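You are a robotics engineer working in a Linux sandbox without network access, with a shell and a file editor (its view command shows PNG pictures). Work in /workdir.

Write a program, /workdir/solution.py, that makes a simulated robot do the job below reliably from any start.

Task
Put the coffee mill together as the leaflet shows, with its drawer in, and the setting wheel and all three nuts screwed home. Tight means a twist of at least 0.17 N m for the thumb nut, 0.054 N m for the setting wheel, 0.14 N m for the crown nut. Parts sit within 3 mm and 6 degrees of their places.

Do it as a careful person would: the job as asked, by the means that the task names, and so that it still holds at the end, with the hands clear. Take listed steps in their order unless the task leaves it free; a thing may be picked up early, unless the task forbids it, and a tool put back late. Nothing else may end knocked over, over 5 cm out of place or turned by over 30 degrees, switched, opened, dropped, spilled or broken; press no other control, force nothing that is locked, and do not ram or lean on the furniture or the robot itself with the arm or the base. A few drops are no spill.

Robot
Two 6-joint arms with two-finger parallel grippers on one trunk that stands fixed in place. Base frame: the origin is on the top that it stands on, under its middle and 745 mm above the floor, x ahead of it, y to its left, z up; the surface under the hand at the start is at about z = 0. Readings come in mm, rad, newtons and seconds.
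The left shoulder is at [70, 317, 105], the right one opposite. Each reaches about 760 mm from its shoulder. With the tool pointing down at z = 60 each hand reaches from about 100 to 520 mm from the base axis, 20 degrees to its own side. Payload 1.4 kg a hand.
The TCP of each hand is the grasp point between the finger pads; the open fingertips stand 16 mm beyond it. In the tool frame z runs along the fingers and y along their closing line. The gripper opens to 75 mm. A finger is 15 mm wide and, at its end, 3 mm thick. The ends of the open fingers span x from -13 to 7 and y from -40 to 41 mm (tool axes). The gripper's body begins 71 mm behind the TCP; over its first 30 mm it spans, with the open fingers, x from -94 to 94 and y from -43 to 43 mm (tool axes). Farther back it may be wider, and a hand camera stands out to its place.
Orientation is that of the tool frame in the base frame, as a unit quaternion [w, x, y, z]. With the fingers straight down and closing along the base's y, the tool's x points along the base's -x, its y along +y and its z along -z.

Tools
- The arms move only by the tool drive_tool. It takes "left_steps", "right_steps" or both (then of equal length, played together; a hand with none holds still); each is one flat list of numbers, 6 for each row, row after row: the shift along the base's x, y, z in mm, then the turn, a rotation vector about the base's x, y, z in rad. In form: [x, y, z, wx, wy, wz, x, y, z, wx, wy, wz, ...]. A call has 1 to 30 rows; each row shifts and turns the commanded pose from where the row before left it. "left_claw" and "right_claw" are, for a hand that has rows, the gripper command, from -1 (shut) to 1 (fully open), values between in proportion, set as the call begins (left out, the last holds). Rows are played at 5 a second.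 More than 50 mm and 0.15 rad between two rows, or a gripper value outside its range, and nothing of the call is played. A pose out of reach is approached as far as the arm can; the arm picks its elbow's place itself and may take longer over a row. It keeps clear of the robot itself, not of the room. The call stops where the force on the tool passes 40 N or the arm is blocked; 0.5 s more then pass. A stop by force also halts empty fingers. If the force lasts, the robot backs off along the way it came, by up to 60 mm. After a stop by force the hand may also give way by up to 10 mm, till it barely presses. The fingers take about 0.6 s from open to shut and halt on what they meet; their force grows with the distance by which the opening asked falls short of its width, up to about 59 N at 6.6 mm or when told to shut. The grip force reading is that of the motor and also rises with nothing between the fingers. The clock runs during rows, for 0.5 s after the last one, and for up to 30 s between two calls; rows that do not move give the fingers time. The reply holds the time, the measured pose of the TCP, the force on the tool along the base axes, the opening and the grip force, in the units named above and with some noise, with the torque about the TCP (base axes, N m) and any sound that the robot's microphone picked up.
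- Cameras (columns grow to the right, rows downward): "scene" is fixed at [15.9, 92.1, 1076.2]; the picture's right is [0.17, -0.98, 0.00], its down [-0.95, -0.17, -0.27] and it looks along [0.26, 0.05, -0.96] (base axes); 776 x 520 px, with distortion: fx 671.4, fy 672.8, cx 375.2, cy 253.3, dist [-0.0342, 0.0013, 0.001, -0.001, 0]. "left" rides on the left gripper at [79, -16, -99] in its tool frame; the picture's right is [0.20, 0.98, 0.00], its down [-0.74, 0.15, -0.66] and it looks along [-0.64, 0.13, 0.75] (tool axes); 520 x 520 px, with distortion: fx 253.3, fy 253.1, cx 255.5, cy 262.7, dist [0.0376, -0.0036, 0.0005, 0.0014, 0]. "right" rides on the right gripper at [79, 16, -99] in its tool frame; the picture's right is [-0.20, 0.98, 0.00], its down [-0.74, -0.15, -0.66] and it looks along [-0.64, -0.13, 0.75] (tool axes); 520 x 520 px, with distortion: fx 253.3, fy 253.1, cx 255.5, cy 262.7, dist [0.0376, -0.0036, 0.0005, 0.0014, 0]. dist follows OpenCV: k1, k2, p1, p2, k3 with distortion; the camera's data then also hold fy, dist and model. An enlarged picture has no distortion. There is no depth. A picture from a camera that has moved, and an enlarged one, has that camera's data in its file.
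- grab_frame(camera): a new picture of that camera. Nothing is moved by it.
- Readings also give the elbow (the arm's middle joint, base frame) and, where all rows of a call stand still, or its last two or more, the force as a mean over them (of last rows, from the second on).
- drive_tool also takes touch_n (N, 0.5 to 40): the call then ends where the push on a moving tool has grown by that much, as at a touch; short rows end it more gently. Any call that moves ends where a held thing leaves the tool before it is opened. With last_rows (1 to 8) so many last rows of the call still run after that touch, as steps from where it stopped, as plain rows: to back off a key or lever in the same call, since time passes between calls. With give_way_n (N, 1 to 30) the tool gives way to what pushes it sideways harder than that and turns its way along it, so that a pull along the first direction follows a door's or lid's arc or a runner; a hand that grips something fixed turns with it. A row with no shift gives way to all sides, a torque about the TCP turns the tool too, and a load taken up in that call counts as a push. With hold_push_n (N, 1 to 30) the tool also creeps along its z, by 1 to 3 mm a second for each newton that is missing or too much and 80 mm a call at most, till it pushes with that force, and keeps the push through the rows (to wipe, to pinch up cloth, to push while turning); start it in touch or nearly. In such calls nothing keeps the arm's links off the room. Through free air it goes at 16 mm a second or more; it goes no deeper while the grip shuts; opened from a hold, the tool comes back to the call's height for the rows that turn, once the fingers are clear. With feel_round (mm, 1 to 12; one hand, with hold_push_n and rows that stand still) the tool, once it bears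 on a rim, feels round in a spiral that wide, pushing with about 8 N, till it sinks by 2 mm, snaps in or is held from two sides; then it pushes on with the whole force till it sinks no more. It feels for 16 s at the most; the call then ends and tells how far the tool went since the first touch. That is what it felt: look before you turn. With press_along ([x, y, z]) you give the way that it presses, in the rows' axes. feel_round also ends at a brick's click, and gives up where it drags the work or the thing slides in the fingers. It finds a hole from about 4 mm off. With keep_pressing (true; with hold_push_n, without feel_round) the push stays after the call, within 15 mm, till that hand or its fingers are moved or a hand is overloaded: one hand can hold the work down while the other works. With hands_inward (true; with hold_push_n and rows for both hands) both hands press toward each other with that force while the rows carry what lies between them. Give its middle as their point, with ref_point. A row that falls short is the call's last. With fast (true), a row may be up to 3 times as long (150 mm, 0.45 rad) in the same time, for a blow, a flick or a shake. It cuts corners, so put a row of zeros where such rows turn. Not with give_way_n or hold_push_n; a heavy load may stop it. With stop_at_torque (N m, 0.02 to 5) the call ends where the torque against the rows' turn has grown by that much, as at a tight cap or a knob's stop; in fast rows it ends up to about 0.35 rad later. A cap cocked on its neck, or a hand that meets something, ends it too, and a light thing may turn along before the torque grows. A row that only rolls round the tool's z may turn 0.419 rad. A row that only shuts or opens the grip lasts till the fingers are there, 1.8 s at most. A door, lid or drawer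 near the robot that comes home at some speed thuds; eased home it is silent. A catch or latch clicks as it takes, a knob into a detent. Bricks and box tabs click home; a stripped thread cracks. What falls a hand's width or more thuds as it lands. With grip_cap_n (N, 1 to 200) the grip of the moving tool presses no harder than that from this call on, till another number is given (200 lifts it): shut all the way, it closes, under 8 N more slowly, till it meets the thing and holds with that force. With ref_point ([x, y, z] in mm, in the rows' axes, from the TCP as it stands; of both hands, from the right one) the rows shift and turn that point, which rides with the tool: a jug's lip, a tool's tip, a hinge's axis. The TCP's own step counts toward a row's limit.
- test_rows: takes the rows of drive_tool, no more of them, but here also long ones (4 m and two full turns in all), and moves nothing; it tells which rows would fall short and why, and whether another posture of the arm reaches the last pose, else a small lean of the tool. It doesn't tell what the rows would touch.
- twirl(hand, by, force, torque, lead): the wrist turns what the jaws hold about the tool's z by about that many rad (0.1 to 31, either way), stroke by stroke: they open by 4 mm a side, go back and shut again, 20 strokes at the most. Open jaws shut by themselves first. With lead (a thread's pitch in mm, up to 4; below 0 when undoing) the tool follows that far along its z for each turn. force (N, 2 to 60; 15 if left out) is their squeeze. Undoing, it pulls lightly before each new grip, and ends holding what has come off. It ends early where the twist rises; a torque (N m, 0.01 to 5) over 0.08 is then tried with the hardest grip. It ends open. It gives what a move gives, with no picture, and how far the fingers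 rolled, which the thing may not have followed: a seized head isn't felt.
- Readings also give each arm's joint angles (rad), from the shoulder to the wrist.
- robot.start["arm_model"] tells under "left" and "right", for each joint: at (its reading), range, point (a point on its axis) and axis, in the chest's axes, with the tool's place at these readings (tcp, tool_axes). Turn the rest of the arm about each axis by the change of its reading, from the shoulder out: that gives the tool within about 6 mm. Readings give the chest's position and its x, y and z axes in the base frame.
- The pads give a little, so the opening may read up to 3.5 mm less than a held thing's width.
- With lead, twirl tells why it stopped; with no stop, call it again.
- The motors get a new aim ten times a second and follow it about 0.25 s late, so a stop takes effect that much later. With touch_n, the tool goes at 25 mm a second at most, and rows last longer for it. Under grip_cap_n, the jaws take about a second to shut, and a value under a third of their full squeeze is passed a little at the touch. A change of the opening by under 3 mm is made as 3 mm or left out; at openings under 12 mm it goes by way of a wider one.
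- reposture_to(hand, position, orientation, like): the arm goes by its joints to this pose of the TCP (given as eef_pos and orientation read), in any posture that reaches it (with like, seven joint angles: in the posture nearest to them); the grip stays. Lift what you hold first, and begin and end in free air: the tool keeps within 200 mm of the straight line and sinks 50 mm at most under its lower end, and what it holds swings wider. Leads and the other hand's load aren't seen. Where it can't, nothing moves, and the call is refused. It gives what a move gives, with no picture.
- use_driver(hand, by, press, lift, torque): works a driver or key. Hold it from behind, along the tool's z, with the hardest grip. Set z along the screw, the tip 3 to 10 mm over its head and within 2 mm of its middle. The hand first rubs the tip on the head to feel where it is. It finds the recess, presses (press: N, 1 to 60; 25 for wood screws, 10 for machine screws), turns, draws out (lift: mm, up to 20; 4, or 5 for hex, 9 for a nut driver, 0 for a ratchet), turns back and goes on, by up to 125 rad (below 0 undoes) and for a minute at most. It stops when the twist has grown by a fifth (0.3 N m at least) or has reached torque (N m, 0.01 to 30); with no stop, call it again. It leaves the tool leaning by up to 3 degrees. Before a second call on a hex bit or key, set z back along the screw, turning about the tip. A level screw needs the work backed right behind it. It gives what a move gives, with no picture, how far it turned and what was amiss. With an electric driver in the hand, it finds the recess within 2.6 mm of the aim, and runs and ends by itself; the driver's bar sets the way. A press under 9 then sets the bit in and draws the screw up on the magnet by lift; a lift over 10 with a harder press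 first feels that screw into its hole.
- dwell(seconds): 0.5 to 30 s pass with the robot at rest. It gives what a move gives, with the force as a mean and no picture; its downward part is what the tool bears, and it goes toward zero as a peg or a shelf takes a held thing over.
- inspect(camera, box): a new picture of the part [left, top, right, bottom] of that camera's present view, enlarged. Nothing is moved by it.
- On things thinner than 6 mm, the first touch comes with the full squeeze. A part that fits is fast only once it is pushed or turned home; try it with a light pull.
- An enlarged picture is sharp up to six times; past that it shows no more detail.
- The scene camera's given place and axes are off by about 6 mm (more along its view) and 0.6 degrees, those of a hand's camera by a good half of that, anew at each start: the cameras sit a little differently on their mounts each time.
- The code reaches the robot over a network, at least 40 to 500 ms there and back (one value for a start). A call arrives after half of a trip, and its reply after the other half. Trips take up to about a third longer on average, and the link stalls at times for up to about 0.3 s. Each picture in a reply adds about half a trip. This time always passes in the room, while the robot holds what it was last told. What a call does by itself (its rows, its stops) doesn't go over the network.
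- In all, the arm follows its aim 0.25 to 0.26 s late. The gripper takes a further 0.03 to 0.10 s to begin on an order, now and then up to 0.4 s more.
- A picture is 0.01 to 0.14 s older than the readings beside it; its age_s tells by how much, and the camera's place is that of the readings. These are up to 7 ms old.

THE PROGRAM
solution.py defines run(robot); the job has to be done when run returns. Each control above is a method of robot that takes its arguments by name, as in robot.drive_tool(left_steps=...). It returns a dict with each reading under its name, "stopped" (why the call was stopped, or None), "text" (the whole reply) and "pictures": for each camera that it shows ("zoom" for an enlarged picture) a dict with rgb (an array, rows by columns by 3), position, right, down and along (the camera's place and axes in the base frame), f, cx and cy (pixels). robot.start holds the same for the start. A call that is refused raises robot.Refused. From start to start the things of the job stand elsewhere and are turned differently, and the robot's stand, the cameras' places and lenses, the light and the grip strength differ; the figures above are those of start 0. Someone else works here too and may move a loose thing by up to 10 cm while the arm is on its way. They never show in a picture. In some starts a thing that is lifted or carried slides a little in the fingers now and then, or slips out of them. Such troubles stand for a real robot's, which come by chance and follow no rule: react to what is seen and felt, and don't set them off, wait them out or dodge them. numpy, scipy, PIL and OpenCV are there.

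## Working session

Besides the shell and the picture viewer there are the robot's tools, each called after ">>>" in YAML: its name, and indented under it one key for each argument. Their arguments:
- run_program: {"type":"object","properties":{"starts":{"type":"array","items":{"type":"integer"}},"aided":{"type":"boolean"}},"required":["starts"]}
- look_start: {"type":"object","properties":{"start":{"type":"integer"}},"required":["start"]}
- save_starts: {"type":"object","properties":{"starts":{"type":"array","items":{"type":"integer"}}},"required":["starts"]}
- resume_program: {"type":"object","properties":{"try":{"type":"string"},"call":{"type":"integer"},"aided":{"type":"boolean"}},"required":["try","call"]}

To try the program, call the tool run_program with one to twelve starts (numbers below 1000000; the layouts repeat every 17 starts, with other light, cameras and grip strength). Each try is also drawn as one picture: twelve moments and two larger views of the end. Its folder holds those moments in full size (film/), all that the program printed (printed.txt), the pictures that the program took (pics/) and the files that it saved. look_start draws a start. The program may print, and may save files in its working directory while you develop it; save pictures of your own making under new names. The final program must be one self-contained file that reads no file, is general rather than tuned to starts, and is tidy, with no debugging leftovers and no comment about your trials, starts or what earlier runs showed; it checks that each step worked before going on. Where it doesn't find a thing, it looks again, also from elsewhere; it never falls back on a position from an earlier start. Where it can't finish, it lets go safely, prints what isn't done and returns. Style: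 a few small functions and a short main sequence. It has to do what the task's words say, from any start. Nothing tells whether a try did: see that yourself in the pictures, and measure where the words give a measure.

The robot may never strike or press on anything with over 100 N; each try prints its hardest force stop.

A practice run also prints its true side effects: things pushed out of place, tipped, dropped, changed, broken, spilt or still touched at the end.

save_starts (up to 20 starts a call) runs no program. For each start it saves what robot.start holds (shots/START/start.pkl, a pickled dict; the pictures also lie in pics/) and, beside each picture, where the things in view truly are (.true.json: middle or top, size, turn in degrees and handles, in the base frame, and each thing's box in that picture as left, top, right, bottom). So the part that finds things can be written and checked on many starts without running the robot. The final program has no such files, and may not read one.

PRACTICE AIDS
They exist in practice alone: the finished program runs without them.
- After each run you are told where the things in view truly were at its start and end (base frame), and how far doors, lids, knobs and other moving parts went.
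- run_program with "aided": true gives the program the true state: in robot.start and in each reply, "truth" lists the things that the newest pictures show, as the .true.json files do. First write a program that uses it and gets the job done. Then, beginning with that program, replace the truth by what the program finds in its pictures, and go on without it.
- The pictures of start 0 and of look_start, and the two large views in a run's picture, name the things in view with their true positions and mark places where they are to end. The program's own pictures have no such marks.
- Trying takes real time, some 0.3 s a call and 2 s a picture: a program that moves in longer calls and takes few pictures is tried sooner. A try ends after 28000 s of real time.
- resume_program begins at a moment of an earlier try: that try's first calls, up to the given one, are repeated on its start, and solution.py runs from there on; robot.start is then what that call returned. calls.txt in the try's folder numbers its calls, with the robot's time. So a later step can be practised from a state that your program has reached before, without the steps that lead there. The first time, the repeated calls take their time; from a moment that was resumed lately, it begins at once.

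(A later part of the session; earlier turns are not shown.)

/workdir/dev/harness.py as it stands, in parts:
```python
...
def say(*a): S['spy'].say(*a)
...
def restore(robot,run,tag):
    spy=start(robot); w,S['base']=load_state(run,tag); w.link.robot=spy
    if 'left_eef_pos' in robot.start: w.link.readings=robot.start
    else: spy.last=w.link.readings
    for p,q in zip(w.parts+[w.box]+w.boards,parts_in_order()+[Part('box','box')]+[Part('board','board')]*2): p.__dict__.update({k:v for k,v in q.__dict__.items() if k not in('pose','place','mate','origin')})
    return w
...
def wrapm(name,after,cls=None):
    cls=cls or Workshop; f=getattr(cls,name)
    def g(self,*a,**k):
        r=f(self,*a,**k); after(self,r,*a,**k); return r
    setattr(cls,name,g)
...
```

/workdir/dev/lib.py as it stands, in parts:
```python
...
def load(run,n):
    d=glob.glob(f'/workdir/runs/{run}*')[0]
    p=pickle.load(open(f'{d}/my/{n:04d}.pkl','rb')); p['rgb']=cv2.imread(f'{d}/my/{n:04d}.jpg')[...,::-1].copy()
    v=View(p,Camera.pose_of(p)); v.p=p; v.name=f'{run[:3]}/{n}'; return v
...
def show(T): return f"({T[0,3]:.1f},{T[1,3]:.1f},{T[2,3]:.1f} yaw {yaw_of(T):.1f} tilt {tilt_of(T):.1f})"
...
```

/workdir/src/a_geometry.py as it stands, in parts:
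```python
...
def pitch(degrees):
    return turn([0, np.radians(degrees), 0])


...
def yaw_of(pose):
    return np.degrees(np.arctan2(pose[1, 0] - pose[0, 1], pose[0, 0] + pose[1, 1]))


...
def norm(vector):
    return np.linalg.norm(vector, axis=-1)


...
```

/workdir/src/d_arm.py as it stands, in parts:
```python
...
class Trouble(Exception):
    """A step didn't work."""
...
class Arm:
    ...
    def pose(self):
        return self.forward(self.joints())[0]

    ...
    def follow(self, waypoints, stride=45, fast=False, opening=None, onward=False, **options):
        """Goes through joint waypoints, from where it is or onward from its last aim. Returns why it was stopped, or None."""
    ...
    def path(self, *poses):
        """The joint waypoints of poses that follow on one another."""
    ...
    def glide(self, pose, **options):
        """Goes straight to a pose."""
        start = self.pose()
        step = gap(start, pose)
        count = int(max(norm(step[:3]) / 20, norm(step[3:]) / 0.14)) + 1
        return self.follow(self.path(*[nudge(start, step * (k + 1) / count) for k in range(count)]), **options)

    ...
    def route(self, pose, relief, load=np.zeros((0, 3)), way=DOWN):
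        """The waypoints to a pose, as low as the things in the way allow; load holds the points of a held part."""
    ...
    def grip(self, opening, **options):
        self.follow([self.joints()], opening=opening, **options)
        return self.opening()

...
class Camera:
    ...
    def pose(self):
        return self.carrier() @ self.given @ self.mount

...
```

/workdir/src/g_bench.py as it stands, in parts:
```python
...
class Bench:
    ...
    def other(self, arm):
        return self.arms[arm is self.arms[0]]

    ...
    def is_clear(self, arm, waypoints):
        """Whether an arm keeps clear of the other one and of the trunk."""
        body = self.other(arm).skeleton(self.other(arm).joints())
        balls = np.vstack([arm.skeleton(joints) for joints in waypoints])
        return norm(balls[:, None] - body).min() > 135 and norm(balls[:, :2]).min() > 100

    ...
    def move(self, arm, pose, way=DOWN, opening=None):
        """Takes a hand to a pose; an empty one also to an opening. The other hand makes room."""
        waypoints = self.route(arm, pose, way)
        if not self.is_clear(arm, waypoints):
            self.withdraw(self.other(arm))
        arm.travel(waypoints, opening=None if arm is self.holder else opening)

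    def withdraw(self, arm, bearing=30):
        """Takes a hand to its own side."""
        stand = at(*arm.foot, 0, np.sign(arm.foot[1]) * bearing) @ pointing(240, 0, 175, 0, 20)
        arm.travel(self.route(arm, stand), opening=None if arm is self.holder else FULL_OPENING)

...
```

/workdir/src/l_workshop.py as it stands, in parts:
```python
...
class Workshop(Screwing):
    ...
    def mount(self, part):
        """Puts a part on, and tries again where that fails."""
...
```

View /workdir/v/out.png

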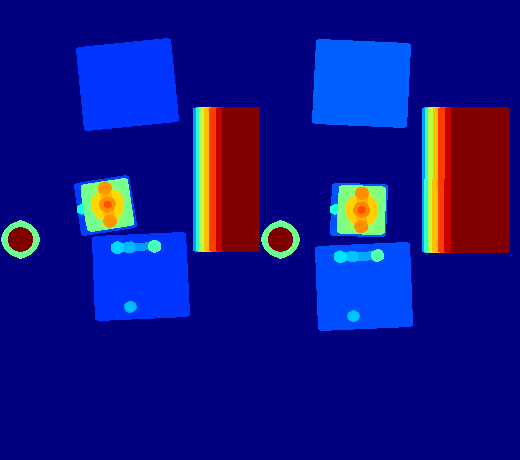

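```bash
cd /workdir && cat >> dev/harness.py <<'E'
def force_drops(chances,seed,tilt=30):
    rng=np.random.default_rng(seed); done=set(); move=Workshop.move
    def g(w,arm,pose,*a,**k):
        if arm is w.holder and w.load.name not in done:
            done.add(w.load.name)
            if rng.random()<chances.get(w.load.kind,0):
                way=w.route(arm,pose)
                if not w.is_clear(arm,way): w.withdraw(w.other(arm))
                arm.follow(way[:max(1,int(rng.uniform(.1,.55)*(len(way)-3)))])
                with suppress(Trouble): arm.glide(at(z=15)@arm.pose()@pitch(-rng.uniform(0,tilt)))
                arm.grip(w.grip.open); arm.grip(0); say('  DROPPED',w.load.name,arm.pose()[:3,3].round())
                w.load.pose=arm.pose()@inv(w.hold) if False else w.load.pose
                raise Trouble('dropped')
        return move(w,arm,pose,*a,**k)
    Workshop.move=g
_inst=instrument
def instrument():
    _inst()
    wrapm('set_down',lambda w,r,spot: say('  put',show(spot)))
E
grep -n "saved spindle" runs/051_start139/fits.txt runs/051_start141/fits.txt runs/051_start138/fits.txt; cat > solution.py <<'E'
import os; os.environ['OPENBLAS_NUM_THREADS']='1'
import sys; sys.path.insert(0,'/workdir/dev')
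from harness import *
cv2.setNumThreads(1)
def run(robot):
    instrument(); force_drops({'pillar':1},1)
    w=restore(robot,'051_start141','spindle')
    try:
        h=w.parts[4]; h.pose=at(*h.pose[:3,3],yaw_of(min(w.boards,key=lambda b:norm(b.pose[:2,3]-h.pose[:2,3])).pose))
        for p in w.parts[4:7]: w.mount(p)
    except Exception: say(traceback.format_exc())
E
```

```text
runs/051_start139/fits.txt:239:[273] saved spindle call 273
runs/051_start141/fits.txt:251:[293] saved spindle call 293
runs/051_start138/fits.txt:284:[349] saved spindle call 349
```

```bash
cd /workdir && ls && cat solution.py && wc -l src/*.py && cat build.sh
```

```text
build.sh
dev
k1.py
lay.py
mont.py
old
pics
runs
shots
solution.py
src
start0
tab.py
v
import os; os.environ['OPENBLAS_NUM_THREADS']='1'
import sys; sys.path.insert(0,'/workdir/dev')
from harness import *
cv2.setNumThreads(1)
def run(robot):
    instrument(); force_drops({'pillar':1},1)
    w=restore(robot,'051_start141','spindle')
    try:
        h=w.parts[4]; h.pose=at(*h.pose[:3,3],yaw_of(min(w.boards,key=lambda b:norm(b.pose[:2,3]-h.pose[:2,3])).pose))
        for p in w.parts[4:7]: w.mount(p)
    except Exception: say(traceback.format_exc())
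   174 src/a_geometry.py
    95 src/b_models.py
   254 src/c_vision.py
   274 src/d_arm.py
    59 src/e_calibration.py
   132 src/f_parts.py
    93 src/g_bench.py
   180 src/h_lookout.py
   157 src/i_handling.py
   273 src/j_fitting.py
   148 src/k_screwing.py
   174 src/l_workshop.py
    16 src/m_main.py
  2029 total
#!/bin/sh
# build.sh final|dev: writes solution.py
cd /workdir
if [ "$1" = final ]; then cat src/*.py > solution.py; else cp dev/dev_solution.py solution.py; fi
```

```bash
cd /workdir && cat dev/harness.py && cat dev/dev_solution.py
```

```text
from lib import *
import lib,time,traceback
from spy import Spy
S={}
def say(*a): S['spy'].say(*a)
def note(*a):
    with open('fits.txt','a') as f: print(f"[{S['spy'].n}]",*a,file=f)
def caller(k=2):
    f=sys._getframe(k)
    while f.f_code.co_name[0]=='<' or f.f_code.co_name in('best_of','sought','g'): f=f.f_back
    return f.f_code.co_name
_fit=lib.fit
def logged_fit(views,guesses,others=(),*a,**k):
    v0=[v.pose for v in views]
    r=_fit(views,guesses,others,*a,**k)
    who=caller(); t=''
    for g in guesses:
        kind=[n for n,m in MESHES.items() if m is g.mesh]
        t+=f" {kind[0] if kind else '-'} {g.support:.2f}/{g.seen} "+(show(g.pose) if len(guesses)==1 else '')+str(g6(gap(g.first,g.pose)).round(1))
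    note('  fit',who,[v.n for v in views],t,*([g6(gap(p,v.pose))[3:].round(1) for p,v in zip(v0,views)] if len(views)>1 else []))
    for v in views:
        if r.support>=getattr(v,'best',0)-.1*(len(views)>1):
            v.best=r.support
            cv2.imwrite(f'my/{v.n:04d}_fit.jpg',draw(v,[g.mesh.moved(g.pose) for g in guesses],others,None,col=(0,255,255) if r.support>.5 else (0,0,255),spacing=8))
    return r
lib.fit=logged_fit; fit=logged_fit
_look=Camera.enlarge
def look(self,*a,**k):
    v=_look(self,*a,**k); v.n=S['spy'].n; pickle.dump(v.pose,open(f'my/{v.n:04d}.pose','wb')); return v
Camera.enlarge=look
NAMES={'box':'mill box','drawer':'grounds drawer','seat':'burr seat','ring':'burr ring','spindle':'burr spindle','hopper':'bean hopper','pillar':'brass pillar','bridge':'bearing bridge','nut':'thumb nut','washer':'thrust washer','wheel':'setting wheel','crank':'mill crank','crown':'crown nut','board':'-'}
def true_pose(t,kind):
    p=MESHES[kind].points; c=(p.min(0)+p.max(0))/2
    if kind=='spindle': c[2]-=5
    T=at(*t['centre'],t['yaw'])@at(*-c)
    if kind=='box': T[2,3]=0
    return T
def known(kind): return [t for t in S['spy'].seen.values() if t['name']==NAMES[kind]]
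def truth_of(kind):
    return [(t['centre'],t['yaw'],t.get('tilt'),t['foot_top_z']) for t in S['spy'].truth or [] if t['name']==NAMES[kind]]
def error(p):
    c=[true_pose(t,p.kind) for t in S['spy'].truth or [] if t['name']==NAMES[p.kind]]
    if not c or p.pose is None: return '?'
    t=min((t for t in S['spy'].truth if t['name']==NAMES[p.kind]),key=lambda t:norm(t['centre']-p.pose[:3,3]))
    if tilt_of(p.pose)>20 or t.get('tilt',0)>20:
        d=apply(p.pose,p.mesh.middle()-[0,0,5*(p.kind=='spindle')])-t['centre']; e=tilt_of(p.pose)-t.get('tilt',0)
        return f"{d.round()} true tilt {t.get('tilt')}"+(' WRONG' if norm(d)>18 or (abs(e)>25 and not (p.kind in('pillar','wheel','washer','bridge') and abs(abs(e)-180)<25)) else '')
    T=min(c,key=lambda T:norm(gap(T,p.pose)[:3])); d=gap(T,p.pose)[:3].round().astype(int).tolist()
    y=wrap(yaw_of(p.pose)-yaw_of(T),p.symmetry) if p.symmetry>ROUND else 0
    return f"{d} {y:.0f}"+(' WRONG' if norm(np.array(d))>18 or abs(y)>10 else '')
def start(robot):
    S['spy']=Spy(robot); return S['spy']
def save(w,tag,loud=True):
    r,w.link.robot=w.link.robot,None
    pickle.dump((w,S['spy'].n+S.get('base',0)),open(f'state_{tag}.pkl','wb')); w.link.robot=r; (say if loud else note)('saved',tag,'call',S['spy'].n+S.get('base',0))
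def load_state(run,tag): return pickle.load(open(glob.glob(f'/workdir/runs/{run}*')[0]+f'/state_{tag}.pkl','rb'))
def restore(robot,run,tag):
    spy=start(robot); w,S['base']=load_state(run,tag); w.link.robot=spy
    if 'left_eef_pos' in robot.start: w.link.readings=robot.start
    else: spy.last=w.link.readings
    for p,q in zip(w.parts+[w.box]+w.boards,parts_in_order()+[Part('box','box')]+[Part('board','board')]*2): p.__dict__.update({k:v for k,v in q.__dict__.items() if k not in('pose','place','mate','origin')})
    return w
def rel_truth(kind):
    T=S['spy'].truth or []; b=[t for t in T if t['name']=='mill box']
    if not b: return None
    B=true_pose(b[0],'box')
    return [(apply(inv(B),true_pose(t,kind)[:3,3]).round(1).tolist(),round(wrap(t['yaw']-b[0]['yaw']),1),t.get('tilt'),t['foot_top_z']) for t in T if t['name']==NAMES[kind]]
def wrapm(name,after,cls=None):
    cls=cls or Workshop; f=getattr(cls,name)
    def g(self,*a,**k):
        r=f(self,*a,**k); after(self,r,*a,**k); return r
    setattr(cls,name,g)
def trouble(name):
    f=getattr(Workshop,name)
    def g(w,*a):
        p=a[0] if a else None
        if name=='attach': say('==',p.name,f'cpu {time.process_time():.0f}'); S['spy'].current=NAMES[p.kind]
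        try: r=f(w,*a)
        except Trouble as t:
            say('TROUBLE',t,[f.name for f in traceback.extract_tb(t.__traceback__)[1:] if f.name!='g'],truth_of(p.kind) if p else ''); raise
        if name=='attach': save(w,p.name.replace(' ','_'),False)
        return r
    setattr(Workshop,name,g)
def surveyed(w,r):
    say('cal',S['cal'].misses.round().astype(int),f'cpu {time.process_time():.0f}')
    for a,c in w.cameras.items(): note(a.side,np.degrees(a.offsets),g6(gap(at(*a.foot),a.base)),g6(gap(np.eye(4),c.mount)))
    save(w,'cal')
def instrument():
    wrapm('__init__',lambda c,r,*a: S.update(cal=c),Calibration)
    wrapm('survey',surveyed)
    wrapm('find_leaflet',lambda w,r,v: say('  leaflet',v.n,[m.points[4:8,:2].round().tolist() for m in r]))
    wrapm('identify',lambda w,r,p,views,rests: say('  found' if r else '  NOT found',p.name,[v.n for c,v in views],*([show(p.pose),error(p)] if r else [])))
    wrapm('slide_box',lambda w,r,stand,arm,hold: say('  box',arm.side,show(stand),show(w.box.pose)))
    wrapm('take',lambda w,r,arm,p,hold,*a,**k: say('  took',arm.side,arm.opening(),'r',round(arm.distance(arm.pose())),'spin',round(arm.spin(arm.pose())),'hold',g6(gap(hold,w.hold)).round(0)))
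    wrapm('tighten',lambda w,r,arm,p: say('  tighten',r,round(p.place[2,3],1),[t[1] for t in rel_truth(p.kind) or []],[t[1] for t in rel_truth('spindle') or []]))
    wrapm('turn_crank',lambda w,r,arm,p,*a: say('  crank',round(yaw_of(w.crank.place),1),rel_truth('crank')))
    wrapm('hold_crank',lambda w,r,arm,p: say('  knob',arm.opening()))
    wrapm('drawer_gap',lambda w,r,arm: say('  drawer out',round(r,1),rel_truth('drawer')))
    wrapm('rub',lambda w,r,k: say('  rub',k))
    wrapm('peck',lambda w,r,s: say('  peck',round(s[2,3],1)))
    wrapm('compare',lambda w,r,*a: note('    seen',f"({r[0,3]:.2f},{r[1,3]:.2f},{r[2,3]:.1f}) yaw {yaw_of(r):.1f} tilt {tilt_of(r):.1f}",*([w.load.mate.place[:3,3]] if w.load.mate else []),[t[:3] for t in rel_truth(w.load.kind) or []]))
    wrapm('examine',lambda w,r,arm,p: (say if caller(2) in('attach','is_on_mill') else note)('  sits',r,g6(gap(p.home,p.place)).round(1),[t[:3] for t in rel_truth(p.kind) or []]))
    for name in ('attach','recover','survey'): trouble(name)
def force_drops(chances,seed,tilt=30):
    rng=np.random.default_rng(seed); done=set(); move=Workshop.move
    def g(w,arm,pose,*a,**k):
        if arm is w.holder and w.load.name not in done:
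            done.add(w.load.name)
            if rng.random()<chances.get(w.load.kind,0):
                way=w.route(arm,pose)
                if not w.is_clear(arm,way): w.withdraw(w.other(arm))
                arm.follow(way[:max(1,int(rng.uniform(.1,.55)*(len(way)-3)))])
                with suppress(Trouble): arm.glide(at(z=15)@arm.pose()@pitch(-rng.uniform(0,tilt)))
                arm.grip(w.grip.open); arm.grip(0); say('  DROPPED',w.load.name,arm.pose()[:3,3].round())
                w.load.pose=arm.pose()@inv(w.hold) if False else w.load.pose
                raise Trouble('dropped')
        return move(w,arm,pose,*a,**k)
    Workshop.move=g
_inst=instrument
def instrument():
    _inst()
    wrapm('set_down',lambda w,r,spot: say('  put',show(spot)))
import os; os.environ['OPENBLAS_NUM_THREADS']='1'
import sys; sys.path.insert(0,'/workdir/dev')
from harness import *
cv2.setNumThreads(1)
def run(robot):
    instrument()
    try: lib.run(start(robot))
    except SystemExit: pass
    except Exception: say(traceback.format_exc())
```

>>> resume_program:
  try: "051_start141"
  call: 293
  aided: true

```text
start 141: the program ran to its end; ended at 774 s after 220 calls; force stops 0; side effects: none; picture: runs/052_start141/film.png
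truly, at the start (base frame, mm): mill box middle [322.0, 195.0, 69.0], turned -96.0 degrees; grounds drawer middle [285.0, 524.0, 29.0], turned -89.0 degrees; burr seat middle [294.0, 390.0, 21.0], turned 1.0 degrees; burr ring middle [426.0, 461.0, 18.0], turned -89.0 degrees; burr spindle middle [432.0, 385.0, 64.0], turned -89.0 degrees; bean hopper middle [446.0, -169.0, 24.0], turned -90.0 degrees; brass pillar middle [428.0, 563.0, 33.0], turned -89.0 degrees; brass pillar middle [429.0, 517.0, 33.0], turned -89.0 degrees; bearing bridge middle [415.0, -79.0, 19.0], turned 0.0 degrees; thrust washer middle [280.0, -80.0, 18.0], turned -90.0 degrees; mill crank middle [354.0, -16.0, 34.0], turned 0.0 degrees; thumb nut middle [266.0, -140.0, 14.0], turned -90.0 degrees; thumb nut middle [266.0, -195.0, 14.0], turned -90.0 degrees; setting wheel middle [331.0, -134.0, 13.0], turned -90.0 degrees; crown nut middle [331.0, -194.0, 17.0], turned -90.0 degrees; crank board middle [365.0, -104.0, 8.0], turned -90.0 degrees
truly, at the end (base frame, mm): mill box middle [255.0, 110.0, 69.0], turned -80.0 degrees; grounds drawer middle [241.0, 107.0, 31.0], turned -80.0 degrees; burr seat middle [263.0, 112.0, 67.0], turned -80.0 degrees; burr ring middle [264.0, 112.0, 77.0], turned -169.0 degrees; burr spindle middle [263.0, 112.0, 111.0], turned -157.0 degrees; bean hopper middle [264.0, 112.0, 97.0], turned -14.0 degrees; brass pillar middle [272.0, 62.0, 92.0], turned -28.0 degrees; brass pillar middle [255.0, 161.0, 92.0], turned -72.0 degrees; bearing bridge middle [415.0, -79.0, 19.0], turned 0.0 degrees; thrust washer middle [280.0, -80.0, 18.0], turned -90.0 degrees; mill crank middle [354.0, -16.0, 34.0], turned 0.0 degrees; thumb nut middle [266.0, -140.0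, 14.0], turned -90.0 degrees; thumb nut middle [266.0, -195.0, 14.0], turned -90.0 degrees; setting wheel middle [331.0, -134.0, 13.0], turned -90.0 degrees; crown nut middle [331.0, -194.0, 17.0], turned -90.0 degrees; crank board middle [365.0, -104.0, 8.0], turned -90.0 degrees
Trouble with the first pillar: dropped.
Trouble with the second pillar: dropped.
```

```bash
cd /workdir && cat src/f_parts.py src/g_bench.py src/h_lookout.py
```

```text
# ---------------------------------------------------------------- the job

class Grip:
    """How a kind of part is taken.

    point: where the fingertips take it; width: their opening there, below 0 where they are spread inside it;
    headings: those the tool may have in the part's frame; leans: those of the tool, the best first;
    drop: how far over its place it is let go; lane: the heading in the box's frame that keeps the fingers off the
    studs, and its leeway; wall: the radius and the slant of a round wall that is pinched.
    """

    def __init__(self, point, width, headings=range(0, 360, ROUND), leans=(15, 20, 25), drop=1.0, lane=(0, 90), wall=(0, 0)):
        self.point, self.width, self.headings, self.leans = point, width, headings, leans
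        self.drop, self.lane, self.wall = drop, lane, wall
        loose = max(width + 10, wall[1])
        self.open, self.loose, self.shut = (min(loose + 6, FULL_OPENING), loose, 0) if width > 0 else (12, 20, 8 - width)

    def fits(self, opening):
        """Whether the fingers' opening tells that they hold the part."""
        return abs(opening - abs(self.width) + 1.5) < min(abs(self.width) / 2, 3.5)

    def hold(self, heading, lean):
        """The tool's pose in the frame of the part."""
        spot = at(*self.point, heading) @ at(0, self.wall[0], 0.06 * min(abs(lean), 25)) @ roll(-self.wall[1])
        return spot @ pointing(0, 0, 0, 0, lean) @ inv(FINGERTIPS)

    def keeps_lane(self, tool):
        return abs(wrap(heading_of(tool) - self.lane[0], 180)) <= self.lane[1]


FINGERTIPS = at(1.5, 0, 10.7)
GRIPS = {"box": Grip((0, 0, 57), -30, (90, 270), (0, 10, 20)),
         "drawer": Grip((0, -22, 19), 18, (90,), (25, 15)),
         "seat": Grip((0, 0, 4.5), 62, (0, 180), (10, 20), 6),
         "ring": Grip((0, 0, 14), 52, leans=(12, 18), drop=-0.3, lane=(0, 16)),
         "spindle": Grip((0, 0, 46), 10, lane=(90, 45)),
         "hopper": Grip((0, 0, 23), 5, drop=0.3, lane=(0, 20), wall=(35.4, 26.5)),
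         "pillar": Grip((0, 0, 40), 14, drop=12),
         "bridge": Grip((0, 0, 3), 20, (0, 180)),
         "nut": Grip((0, 0, 8), 25, leans=(20, 25), drop=5.5),
         "washer": Grip((0, 0, 2.5), 22, (75, 90, 105, 255, 270, 285), drop=6),
         "wheel": Grip((0, 0, 6.5), 34, leans=(20, 25), drop=5),
         "crank": Grip((0, 0, 5), 20, (0, 180), (20, 25, 30)),
         "crown": Grip((0, 0, 8.5), 21, leans=(20, 25), drop=6)}
SQUARE = Grip((0, 0, 149.5), 7, (0, 90, 180, 270))
KNOB = Grip((76.2, 0, 27), 24)
DRAWER_WALL = Grip((37.9, 50, 20), 4, (90, 270), (10, 20))
DRAWER_PUSH = Grip((0, -31, 19), 0, leans=(15, 25, 5))

# lead: mm a turn. push: how far (mm) the hand leans on the part as it runs down, which keeps the spindle from turning
# along; press: the same in newtons for tightening. It is tight when it resists with a twist (N m) over some steps
# (degrees).
Thread = namedtuple("Thread", "lead push press twist steps step")


class Part:
    """A thing on the table, at `pose`, or on the mill, at `place` in the box's frame.

    home: where it belongs there; entries: the heights at which it may catch on its way; mate: what it is centred on;
    origin: where it was taken from; rests: the ways in which it can lie on the table, upright first.
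    """

    def __init__(self, name, kind, home=None, entries=(), mate=None, thread=None):
        self.name, self.kind, self.mesh, self.grip = name, kind, MESHES[kind], GRIPS.get(kind)
        self.symmetry = SYMMETRY.get(kind, ROUND)
        self.home, self.entries, self.mate, self.thread = home, entries, mate, thread
        self.pose = self.place = self.origin = None
        self.rests = [at(z=-apply(tumble, self.mesh.points)[:, 2].min()) @ tumble for tumble in [at(), *TUMBLES.get(kind, [])]]

    def turned(self, pose):
        """The poses in which the part looks the same as in a pose."""
        return [pose @ at(yaw=yaw) for yaw in range(0, 360, self.symmetry)]

    def rest_at(self, pose):
        """The way of lying that is nearest to a pose."""
        if tilt_of(pose) < 45:
            return self.rests[0]
        return max((way for rest in self.rests for way in self.turned(rest)), key=lambda way: way[2, :3] @ pose[2, :3])

    def symmetry_at(self, rest):
        return 360 if 45 < tilt_of(rest) < 175 else self.symmetry

    def grip_at(self, pose):
        """How the part is taken where it lies. A fallen one is gripped across, at any lean, the steepest first."""
        if tilt_of(pose) < 45:
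            return self.grip
        grip = KNOB if self.kind == "crank" else self.grip
        slopes = {heading: abs((pose @ at(yaw=heading))[2, 1]) for heading in range(0, 360, ROUND)}
        return Grip(np.subtract(grip.point, (0, 0, 1.5)), grip.width,
                    [heading for heading in slopes if slopes[heading] < min(slopes.values()) + 0.05],
                    sorted(range(-175, 181, 5), key=lambda lean: abs(abs(lean) - tilt_of(pose))))

    def levels(self):
        """The heights at which it can rest: on the table, on a board or on its props."""
        return [0] if self.home is None else [0, 8, 22 if self.kind == "spindle" else 16]

    def is_home(self, place):
        return norm(gap(self.home, place)[:3]) < 2.5 and tilt_of(place) < 5

    def settle(self, seen):
        """Takes note of where the part sits on the mill; what its seat fixes is known better than it is seen."""
        if not self.thread and not self.is_home(seen):
            self.place = seen
            return
        off = gap(self.home, seen @ at(z=70 * (self.kind == "spindle")))[:2]
        play = 1.5 if self.mate or self.kind == "drawer" else 0.7 if self.kind == "seat" else 0.3
        x, y = self.home[:2, 3] + off * min(1, play / (norm(off) + 1e-9))
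        self.place = at(x, y, (seen if self.thread else self.home)[2, 3], yaw_of(seen))

    def over(self, place):
        """Where the part is lined up before it goes to a place."""
        return at(0, -112, 3) @ place if self.kind == "drawer" else at(z=self.entries[0] + 5 - place[2, 3]) @ place


def parts_in_order():
    seat = Part("burr seat", "seat", at(z=62), [137.5, 122, 70])
    ring = Part("burr ring", "ring", at(z=67), [71, 69], seat)
    spindle = Part("spindle", "spindle", at(z=69), [77], seat)
    wheel = Part("setting wheel", "wheel", at(z=127.7), [162, 151.5, 142.4], spindle, Thread(1.5, 10, 24, 0.11, 3, 12))
    crank = Part("crank", "crank", at(z=142.4), [162, 151.5], wheel)
    return [Part("drawer", "drawer", at(0, -60, 10)), seat, ring, spindle,
            Part("hopper", "hopper", at(z=81), [87], ring),
            Part("first pillar", "pillar", at(-50, 0, 67), [137.5, 122]),
            Part("second pillar", "pillar", at(50, 0, 67), [137.5, 122]),
            Part("bridge", "bridge", at(z=117.7), [162, 151.5, 142.4, 137.5, 122], spindle),
            Part("first thumb nut", "nut", at(-50, 0, 123.7), [137.5], thread=Thread(1, 0, 0, 0.3, 2, 3)),
            Part("second thumb nut", "nut", at(50, 0, 123.7), [137.5], thread=Thread(1, 0, 0, 0.3, 2, 3)),
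            Part("thrust washer", "washer", at(z=123.7), [162, 151.5, 142.4], spindle),
            wheel, crank,
            Part("crown nut", "crown", at(z=151.4), [162], crank, Thread(1, 10, 0, 0.36, 2, 4))]


# ---------------------------------------------------------------- moving among the things

class Bench:
    """The robot and what it knows of the things on the table. `holder` is the arm that holds a part, the `load`,
    by a `grip`; `hold` is its tool's pose in that part's frame."""

    def __init__(self, robot):
        self.link = Link(robot)
        self.arms = [Arm(self.link, side) for side in ("left", "right")]
        self.cameras = {arm: Camera(self.link, arm.side, arm) for arm in self.arms}
        self.scene = Camera(self.link, "scene")
        self.box, self.parts = Part("box", "box"), parts_in_order()
        self.drawer, self.crank = self.parts[0], self.parts[-2]
        self.boards = [Part("first board", "board"), Part("second board", "board")]
        self.fixtures = [TRUNK]
        self.holder = self.load = self.grip = self.hold = None
        self.skew = np.eye(4)

    def mill(self, *but):
        return sum((part.mesh.moved(part.place) for part in self.parts if part.place is not None and part not in but),
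                   self.box.mesh)

    def mesh_of(self, thing):
        return self.mill() if thing is self.box else thing.mesh

    def hands(self):
        return [mesh for arm in self.arms for mesh in arm.meshes()]

    def things(self, *but):
        """The meshes of the mill and the loose parts where they stand, but for some."""
        return [(self.mill(*but) if thing is self.box else thing.mesh).moved(thing.pose)
                for thing in [*self.parts, self.box] if thing.pose is not None and thing not in but]

    def others(self, *but):
        return self.hands() + self.things(*but)

    def relief(self, margin, *but):
        """The things in the way. Where parts are yet to be found, all counts as tall as the tallest part."""
        if any(board.pose is None for board in self.boards):
            ground = [block(*TABLE[0], *TABLE[1], 0, 120)]
        else:
            tall = 107 * (sum(part.pose is None and part.place is None for part in self.parts) > 1)
            ground = [board.mesh.moved(at(z=tall) @ board.pose) for board in self.boards]
        return Relief([*self.fixtures, *self.things(*but), *ground], margin)

    def other(self, arm):
        return self.arms[arm is self.arms[0]]

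    def nearest(self, pose):
        return min(self.arms, key=lambda arm: arm.distance(pose))

    def nearest_free(self, pose):
        return self.other(self.holder) if self.holder else self.nearest(pose)

    def is_clear(self, arm, waypoints):
        """Whether an arm keeps clear of the other one and of the trunk."""
        body = self.other(arm).skeleton(self.other(arm).joints())
        balls = np.vstack([arm.skeleton(joints) for joints in waypoints])
        return norm(balls[:, None] - body).min() > 135 and norm(balls[:, :2]).min() > 100

    def route(self, arm, pose, way=DOWN):
        if arm is self.holder:
            return arm.route(pose, self.relief(21, self.load), apply(inv(self.hold), self.load.mesh.points), way)
        return arm.route(pose, self.relief(21, *[self.load] * bool(self.holder)))

    def move(self, arm, pose, way=DOWN, opening=None):
        """Takes a hand to a pose; an empty one also to an opening. The other hand makes room."""
        waypoints = self.route(arm, pose, way)
        if not self.is_clear(arm, waypoints):
            self.withdraw(self.other(arm))
        arm.travel(waypoints, opening=None if arm is self.holder else opening)

    def withdraw(self, arm, bearing=30):
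        """Takes a hand to its own side."""
        stand = at(*arm.foot, 0, np.sign(arm.foot[1]) * bearing) @ pointing(240, 0, 175, 0, 20)
        arm.travel(self.route(arm, stand), opening=None if arm is self.holder else FULL_OPENING)

    def park(self):
        for arm in self.arms:
            self.withdraw(arm, 95)

    def overlook(self, arm, spot, spin=0, lean=15, height=200, opening=FULL_OPENING):
        """Takes a hand to where its camera looks down on a spot, or as near to that as it can. Returns the camera."""
        bearing, ahead = arm.bearing(spot), height * np.tan(np.radians(0.7 * lean + 10))
        wished = at(*spot[:2, 3], height, bearing + spin) @ pointing(-ahead, 0, 0, 0, lean)
        easy = at(*arm.foot, 0, np.clip(bearing, -75, 75)) @ pointing(250, 0, 170, spin, 25)
        stands = (nudge(wished, gap(wished, easy) * share) for share in np.linspace(0, 1, 21))
        stand = next((stand for stand in stands if arm.distance(stand) < 450 and arm.reaches(stand)), easy)
        lift = self.relief(20).depth(apply(stand, hand_points(opening))) + 15
        self.move(arm, arm.over(stand, max(lift, 0)), opening=opening)
        return self.cameras[arm]


# ---------------------------------------------------------------- finding the things

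class Lookout(Bench):
    def survey(self):
        """Finds the leaflet, the box, the boards and the parts, and the robot's own errors on the way."""
        self.park()
        self.fixtures += self.find_leaflet(self.scene.look())
        self.find([self.box])
        calibration = Calibration(list(self.cameras.values()), [self.box, *self.boards])
        for arm in self.arms:
            for opening, *stand in ((62, 0, 12, 190), (30, 60, 20, 185), (62, 0, 45, 200), (62, -60, 15, 175)):
                camera = self.overlook(arm, self.box.pose, *stand, opening)
                if stand[0] >= 0:
                    self.gauge_fingers(calibration, camera)
                self.gauge(calibration, camera, self.box)
            self.withdraw(arm, 95)
        self.find(self.boards)
        for board in self.boards:
            view = self.overlook(self.nearest(board.pose), board.pose).look()
            same, turned = (self.locate(view, board, [board.pose @ at(yaw=yaw)], 35) for yaw in (0, 90))
            if (found := turned if turned.support > same.support + 0.1 else same).support > 0.55:
                board.pose = found.pose
        for arm in self.arms:
            near, far = sorted(self.boards, key=lambda board: arm.distance(board.pose))
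            for board, *stand in ((far, 0, 20, 150), (far, 40, 5, 120), (near, 55, 12, 160), (near, 0, 12, 185),
                                  (near, -55, 22, 160), (near, 0, 0, 130)):
                self.gauge(calibration, self.overlook(arm, board.pose, *stand), board)
        self.find(self.parts, [board.pose for board in self.boards])

    def find_leaflet(self, view):
        """The leaflet's stand, from the near edge of the largest white patch; nothing if it isn't seen."""
        pixels = np.moveaxis(np.mgrid[:view.size[1], :view.size[0]][::-1], 0, -1)
        whiteness = view.rgb.min(2) * (view.on_plane(pixels, 0)[..., 0] > 330)
        paper = cv2.morphologyEx(np.uint8(whiteness > 0.55 * np.percentile(whiteness, 99)), cv2.MORPH_CLOSE, np.ones((5, 5)))
        patch = max(cv2.findContours(paper, cv2.RETR_EXTERNAL, cv2.CHAIN_APPROX_SIMPLE)[0], key=cv2.contourArea)
        corners = view.on_plane(cv2.approxPolyDP(cv2.convexHull(patch), 4, True)[:, 0], 0)
        sides = [side for side in np.stack([corners, np.roll(corners, 1, 0)], 1) if abs(side[0, 1] - side[1, 1]) > 150]
        if not sides:
            return []
        right, left = sorted(min(sides, key=lambda side: side[:, 0].sum()), key=lambda corner: corner[1])
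        width = norm(left - right)
        hidden = max(420 - width, 0)
        stand = solid(*[outline(0.4 * z, 250, -hidden, width + hidden, z, 0) for z in (0, 20, 45, 80, 120, 170, 220, 280)])
        return [stand.moved(at(*right, np.degrees(np.arctan2(right[0] - left[0], left[1] - right[1]))))]

    def gauge_fingers(self, calibration, camera):
        """Tells the calibration where a camera sees its own fingers."""
        pose, mesh = camera.arm.pose(), fingers(camera.arm.opening())
        view = camera.look(apply(pose, [[0, -42, 25], [0, 42, 25], [0, 0, -25]]), 14)
        starts = [slide(view, mesh, at(*view.pose[:3, 2] * depth) @ pose, 7) for depth in (0, -6, 6, -12, 12)]
        found = best_of(fit([view], [Guess(mesh, start, [5, 5, 5, 1, 1, 1])], [PALM.moved(pose)], (16, 8, 4, 3))
                        for start in starts)
        if found.support > 0.6:
            calibration.add(camera, view, None, found)

    def gauge(self, calibration, camera, landmark):
        """Tells the calibration where a camera sees the box or a board."""
        view, others = camera.look(apply(landmark.pose, landmark.mesh.points), 35), self.others(landmark)
        if landmark is self.box:
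            start, slack = swivel(view, landmark.mesh, landmark.pose, others), [15, 15, 15, 5, 5, 5]
        else:
            start, slack = slide(view, landmark.mesh, landmark.pose, 30, others, np.eye(4), (-2, 0, 2)), [6, 6, 4, 1.2, 1.2, 2]
        found = fit([view], [Guess(landmark.mesh, start, slack)], others, (18, 10, 5, 3, 3))
        if found.support > 0.55:
            calibration.add(camera, view, landmark, found)

    def lookouts(self, spots):
        """Takes the hands from stand to stand, and gives the cameras to look with: first over some spots, then the
        fixed one, then all over the table."""
        for spin in (0, -50, 50) if spots else ():
            yield list({self.overlook(self.nearest_free(spot), spot, spin) for spot in spots})
        self.park()
        yield [self.scene]
        near = spots[0] if spots else at(330, 0)
        sweep = [at(x, y) for x in (200, 400) for y in range(-480, 561, 130)]
        for count, spot in enumerate(sorted(sweep, key=lambda spot: norm(gap(spot, near)[:2]))):
            yield [self.overlook(self.nearest_free(spot), spot), self.scene][:1 + count % 2]

    def find(self, things, spots=(), fallen=False):
        """Finds things anew; they may have fallen over."""
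        for cameras in self.lookouts(spots):
            views = [(camera, camera.look()) for camera in cameras]
            things = [thing for thing in things if not self.identify(thing, views, thing.rests if fallen else [at()])]
            if not things:
                return
        raise Lost(f"the {things[0].name} can't be found")

    def candidates(self, thing, views, rests, covers):
        """The few likeliest places of a thing in some cameras' views, as (camera, pose)."""
        mesh, tint, places, chosen = self.mesh_of(thing), TINTS[thing.kind], [], []
        for (camera, view), rest in product(views, rests):
            for score, pose in search(view, mesh, tint, at(z=np.mean(thing.levels())) @ rest, thing.symmetry_at(rest), covers):
                places.append((score * likeness(view.tint_of(mesh.moved(pose), covers), tint) ** 0.5, camera, pose))
        for score, camera, pose in sorted(places, key=lambda place: -place[0]):
            if score > 0.1 and all(camera is not other or norm(apply(pose, mesh.middle()) - apply(old, mesh.middle())) > 12
                                   for other, old in chosen):
                chosen.append((camera, pose))
        return chosen[:4]

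    def ways_near(self, thing, pose, rest):
        """Poses in which a thing lies in a way, about where it is in a pose. Round parts are turned as their board is."""
        middle = self.mesh_of(thing).middle()
        spot, yaw = apply(pose, middle)[:2], yaw_of(pose @ inv(thing.rest_at(pose)))
        if thing.symmetry_at(rest) == ROUND:
            yaw = yaw_of(min(self.boards, key=lambda board: norm(board.pose[:2, 3] - spot)).pose)
        centred = at(*-apply(rest, middle)[:2], np.mean(thing.levels())) @ rest
        return [at(*spot, 0, yaw + more) @ centred for more in range(0, thing.symmetry_at(rest), 30 if tilt_of(rest) else 90)]

    def identify(self, thing, views, rests):
        """Looks closely at the likeliest places of a thing in some cameras' views. Returns whether it is found."""
        mesh, taken = self.mesh_of(thing), Relief([*self.fixtures, *self.things(thing)], 0)
        twins = [twin.mesh.moved(twin.pose) for twin in self.boards + self.parts
                 if twin.kind == thing.kind and twin is not thing and twin.pose is not None]
        covers, best = self.others(thing) + twins, (0.55, None)
        for camera, pose in self.candidates(thing, views, rests, covers):
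            view = camera.look(apply(pose, mesh.points), 20)
            guess = max((self.locate(view, thing, self.ways_near(thing, pose, rest), 20) for rest in rests),
                        key=lambda guess: (guess.support - 0.5) * guess.seen)
            found = mesh.moved(guess.pose)
            is_new = all(norm((twin.middle() - found.middle())[:2]) > np.ptp(mesh.points[:, 0]) / 2 + 5 for twin in twins)
            is_free = thing not in self.parts or np.mean(taken.under(found.points) > found.points[:, 2] + 1) < 0.5
            is_plain = guess.seen > max(60, len(view.contour(found)[0]) / 2)
            if is_new and is_free and is_plain and likeness(view.tint_of(found, covers), TINTS[thing.kind]) > 0.4:
                best = max(best, (guess.support, guess.pose), key=lambda pair: pair[0])
            if best[0] > 0.7:
                break
        if best[1] is not None:
            thing.pose = best[1]
        return best[1] is not None

    def locate(self, view, thing, poses, reach):
        """Fits a thing to a picture, near one of some poses. A part may also lie higher, lower or tilted."""
        rest, is_part = thing.rest_at(poses[0]), thing in self.parts
        mesh, others, is_round = self.mesh_of(thing).moved(rest), self.others(thing), thing.symmetry_at(rest) == ROUND
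        yaws, spin = [0] if is_round or reach < 10 else np.arange(-2, 3) * reach / 5, 0.1 if is_round else 6

        def sought(poses, tilt):
            starts = (slide(view, mesh, pose, reach, others, np.eye(4), yaws) for pose in poses)
            return best_of(fit([view], [Guess(mesh, start, [8, 8, 8, tilt, tilt, spin])], others, (12, 6, 4, 3))
                           for start in starts)

        guess = sought([pose @ inv(rest) for pose in poses], 2)
        if is_part and guess.support < 0.62:
            changes = [at(z=-8), at(z=8), roll(13), roll(-13), pitch(13), pitch(-13)]
            guess = best_of([guess, sought([upright(guess.pose) @ change for change in changes], 6)])
        eye, (*_, height) = view.pose[:3, 3], guess.pose[:3, 3]
        level = min(thing.levels(), key=lambda level: abs(level - height))
        if not is_part or tilt_of(guess.pose) < 5 and abs(level - height) < 4.1:
            flat = at(*eye + (guess.pose[:3, 3] - eye) * (level - eye[2]) / (height - eye[2]), yaw_of(guess.pose))
            resting = fit([view], [Guess(mesh, flat, [5, 5, 0.8, 0.1, 0.1, spin])], others, (6, 3))
            if resting.support > guess.support - 0.1:
                guess, flat = resting, upright(resting.pose)
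            if guess is resting or not is_part:
                guess.pose = flat
        guess.pose = guess.pose @ rest
        return guess

    def sight(self, arm, thing, reach=20):
        """Looks at a thing that stands about where it is thought to be."""
        for reach in (reach, 45):
            view = self.cameras[arm].look(apply(thing.pose, self.mesh_of(thing).points), reach + 5)
            if thing is self.box and self.crank.place is not None:
                self.follow_crank(view)
            guess = self.locate(view, thing, [thing.pose], reach)
            if guess.support > 0.55:
                thing.pose = guess.pose
                return
        raise Trouble(f"the {thing.name} isn't where it was")

    def follow_crank(self, view):
        """Finds how the crank is turned on the mill."""
        mesh, pose, others = self.crank.mesh, self.box.pose @ self.crank.place, self.others(self.crank)
        for yaws, least in (([0], 60), (range(0, 360, 4), 90)):
            start = slide(view, mesh, pose, 3, others, np.eye(4), yaws)
            guess = fit([view], [Guess(mesh, start, [1.5, 1.5, 1, 0.5, 0.5, 5])], others, (12, 6, 4, 3))
            if guess.support > 0.55 and guess.seen > least:
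                self.crank.place = at(*self.crank.place[:3, 3], yaw_of(inv(self.box.pose) @ guess.pose))
                return
```

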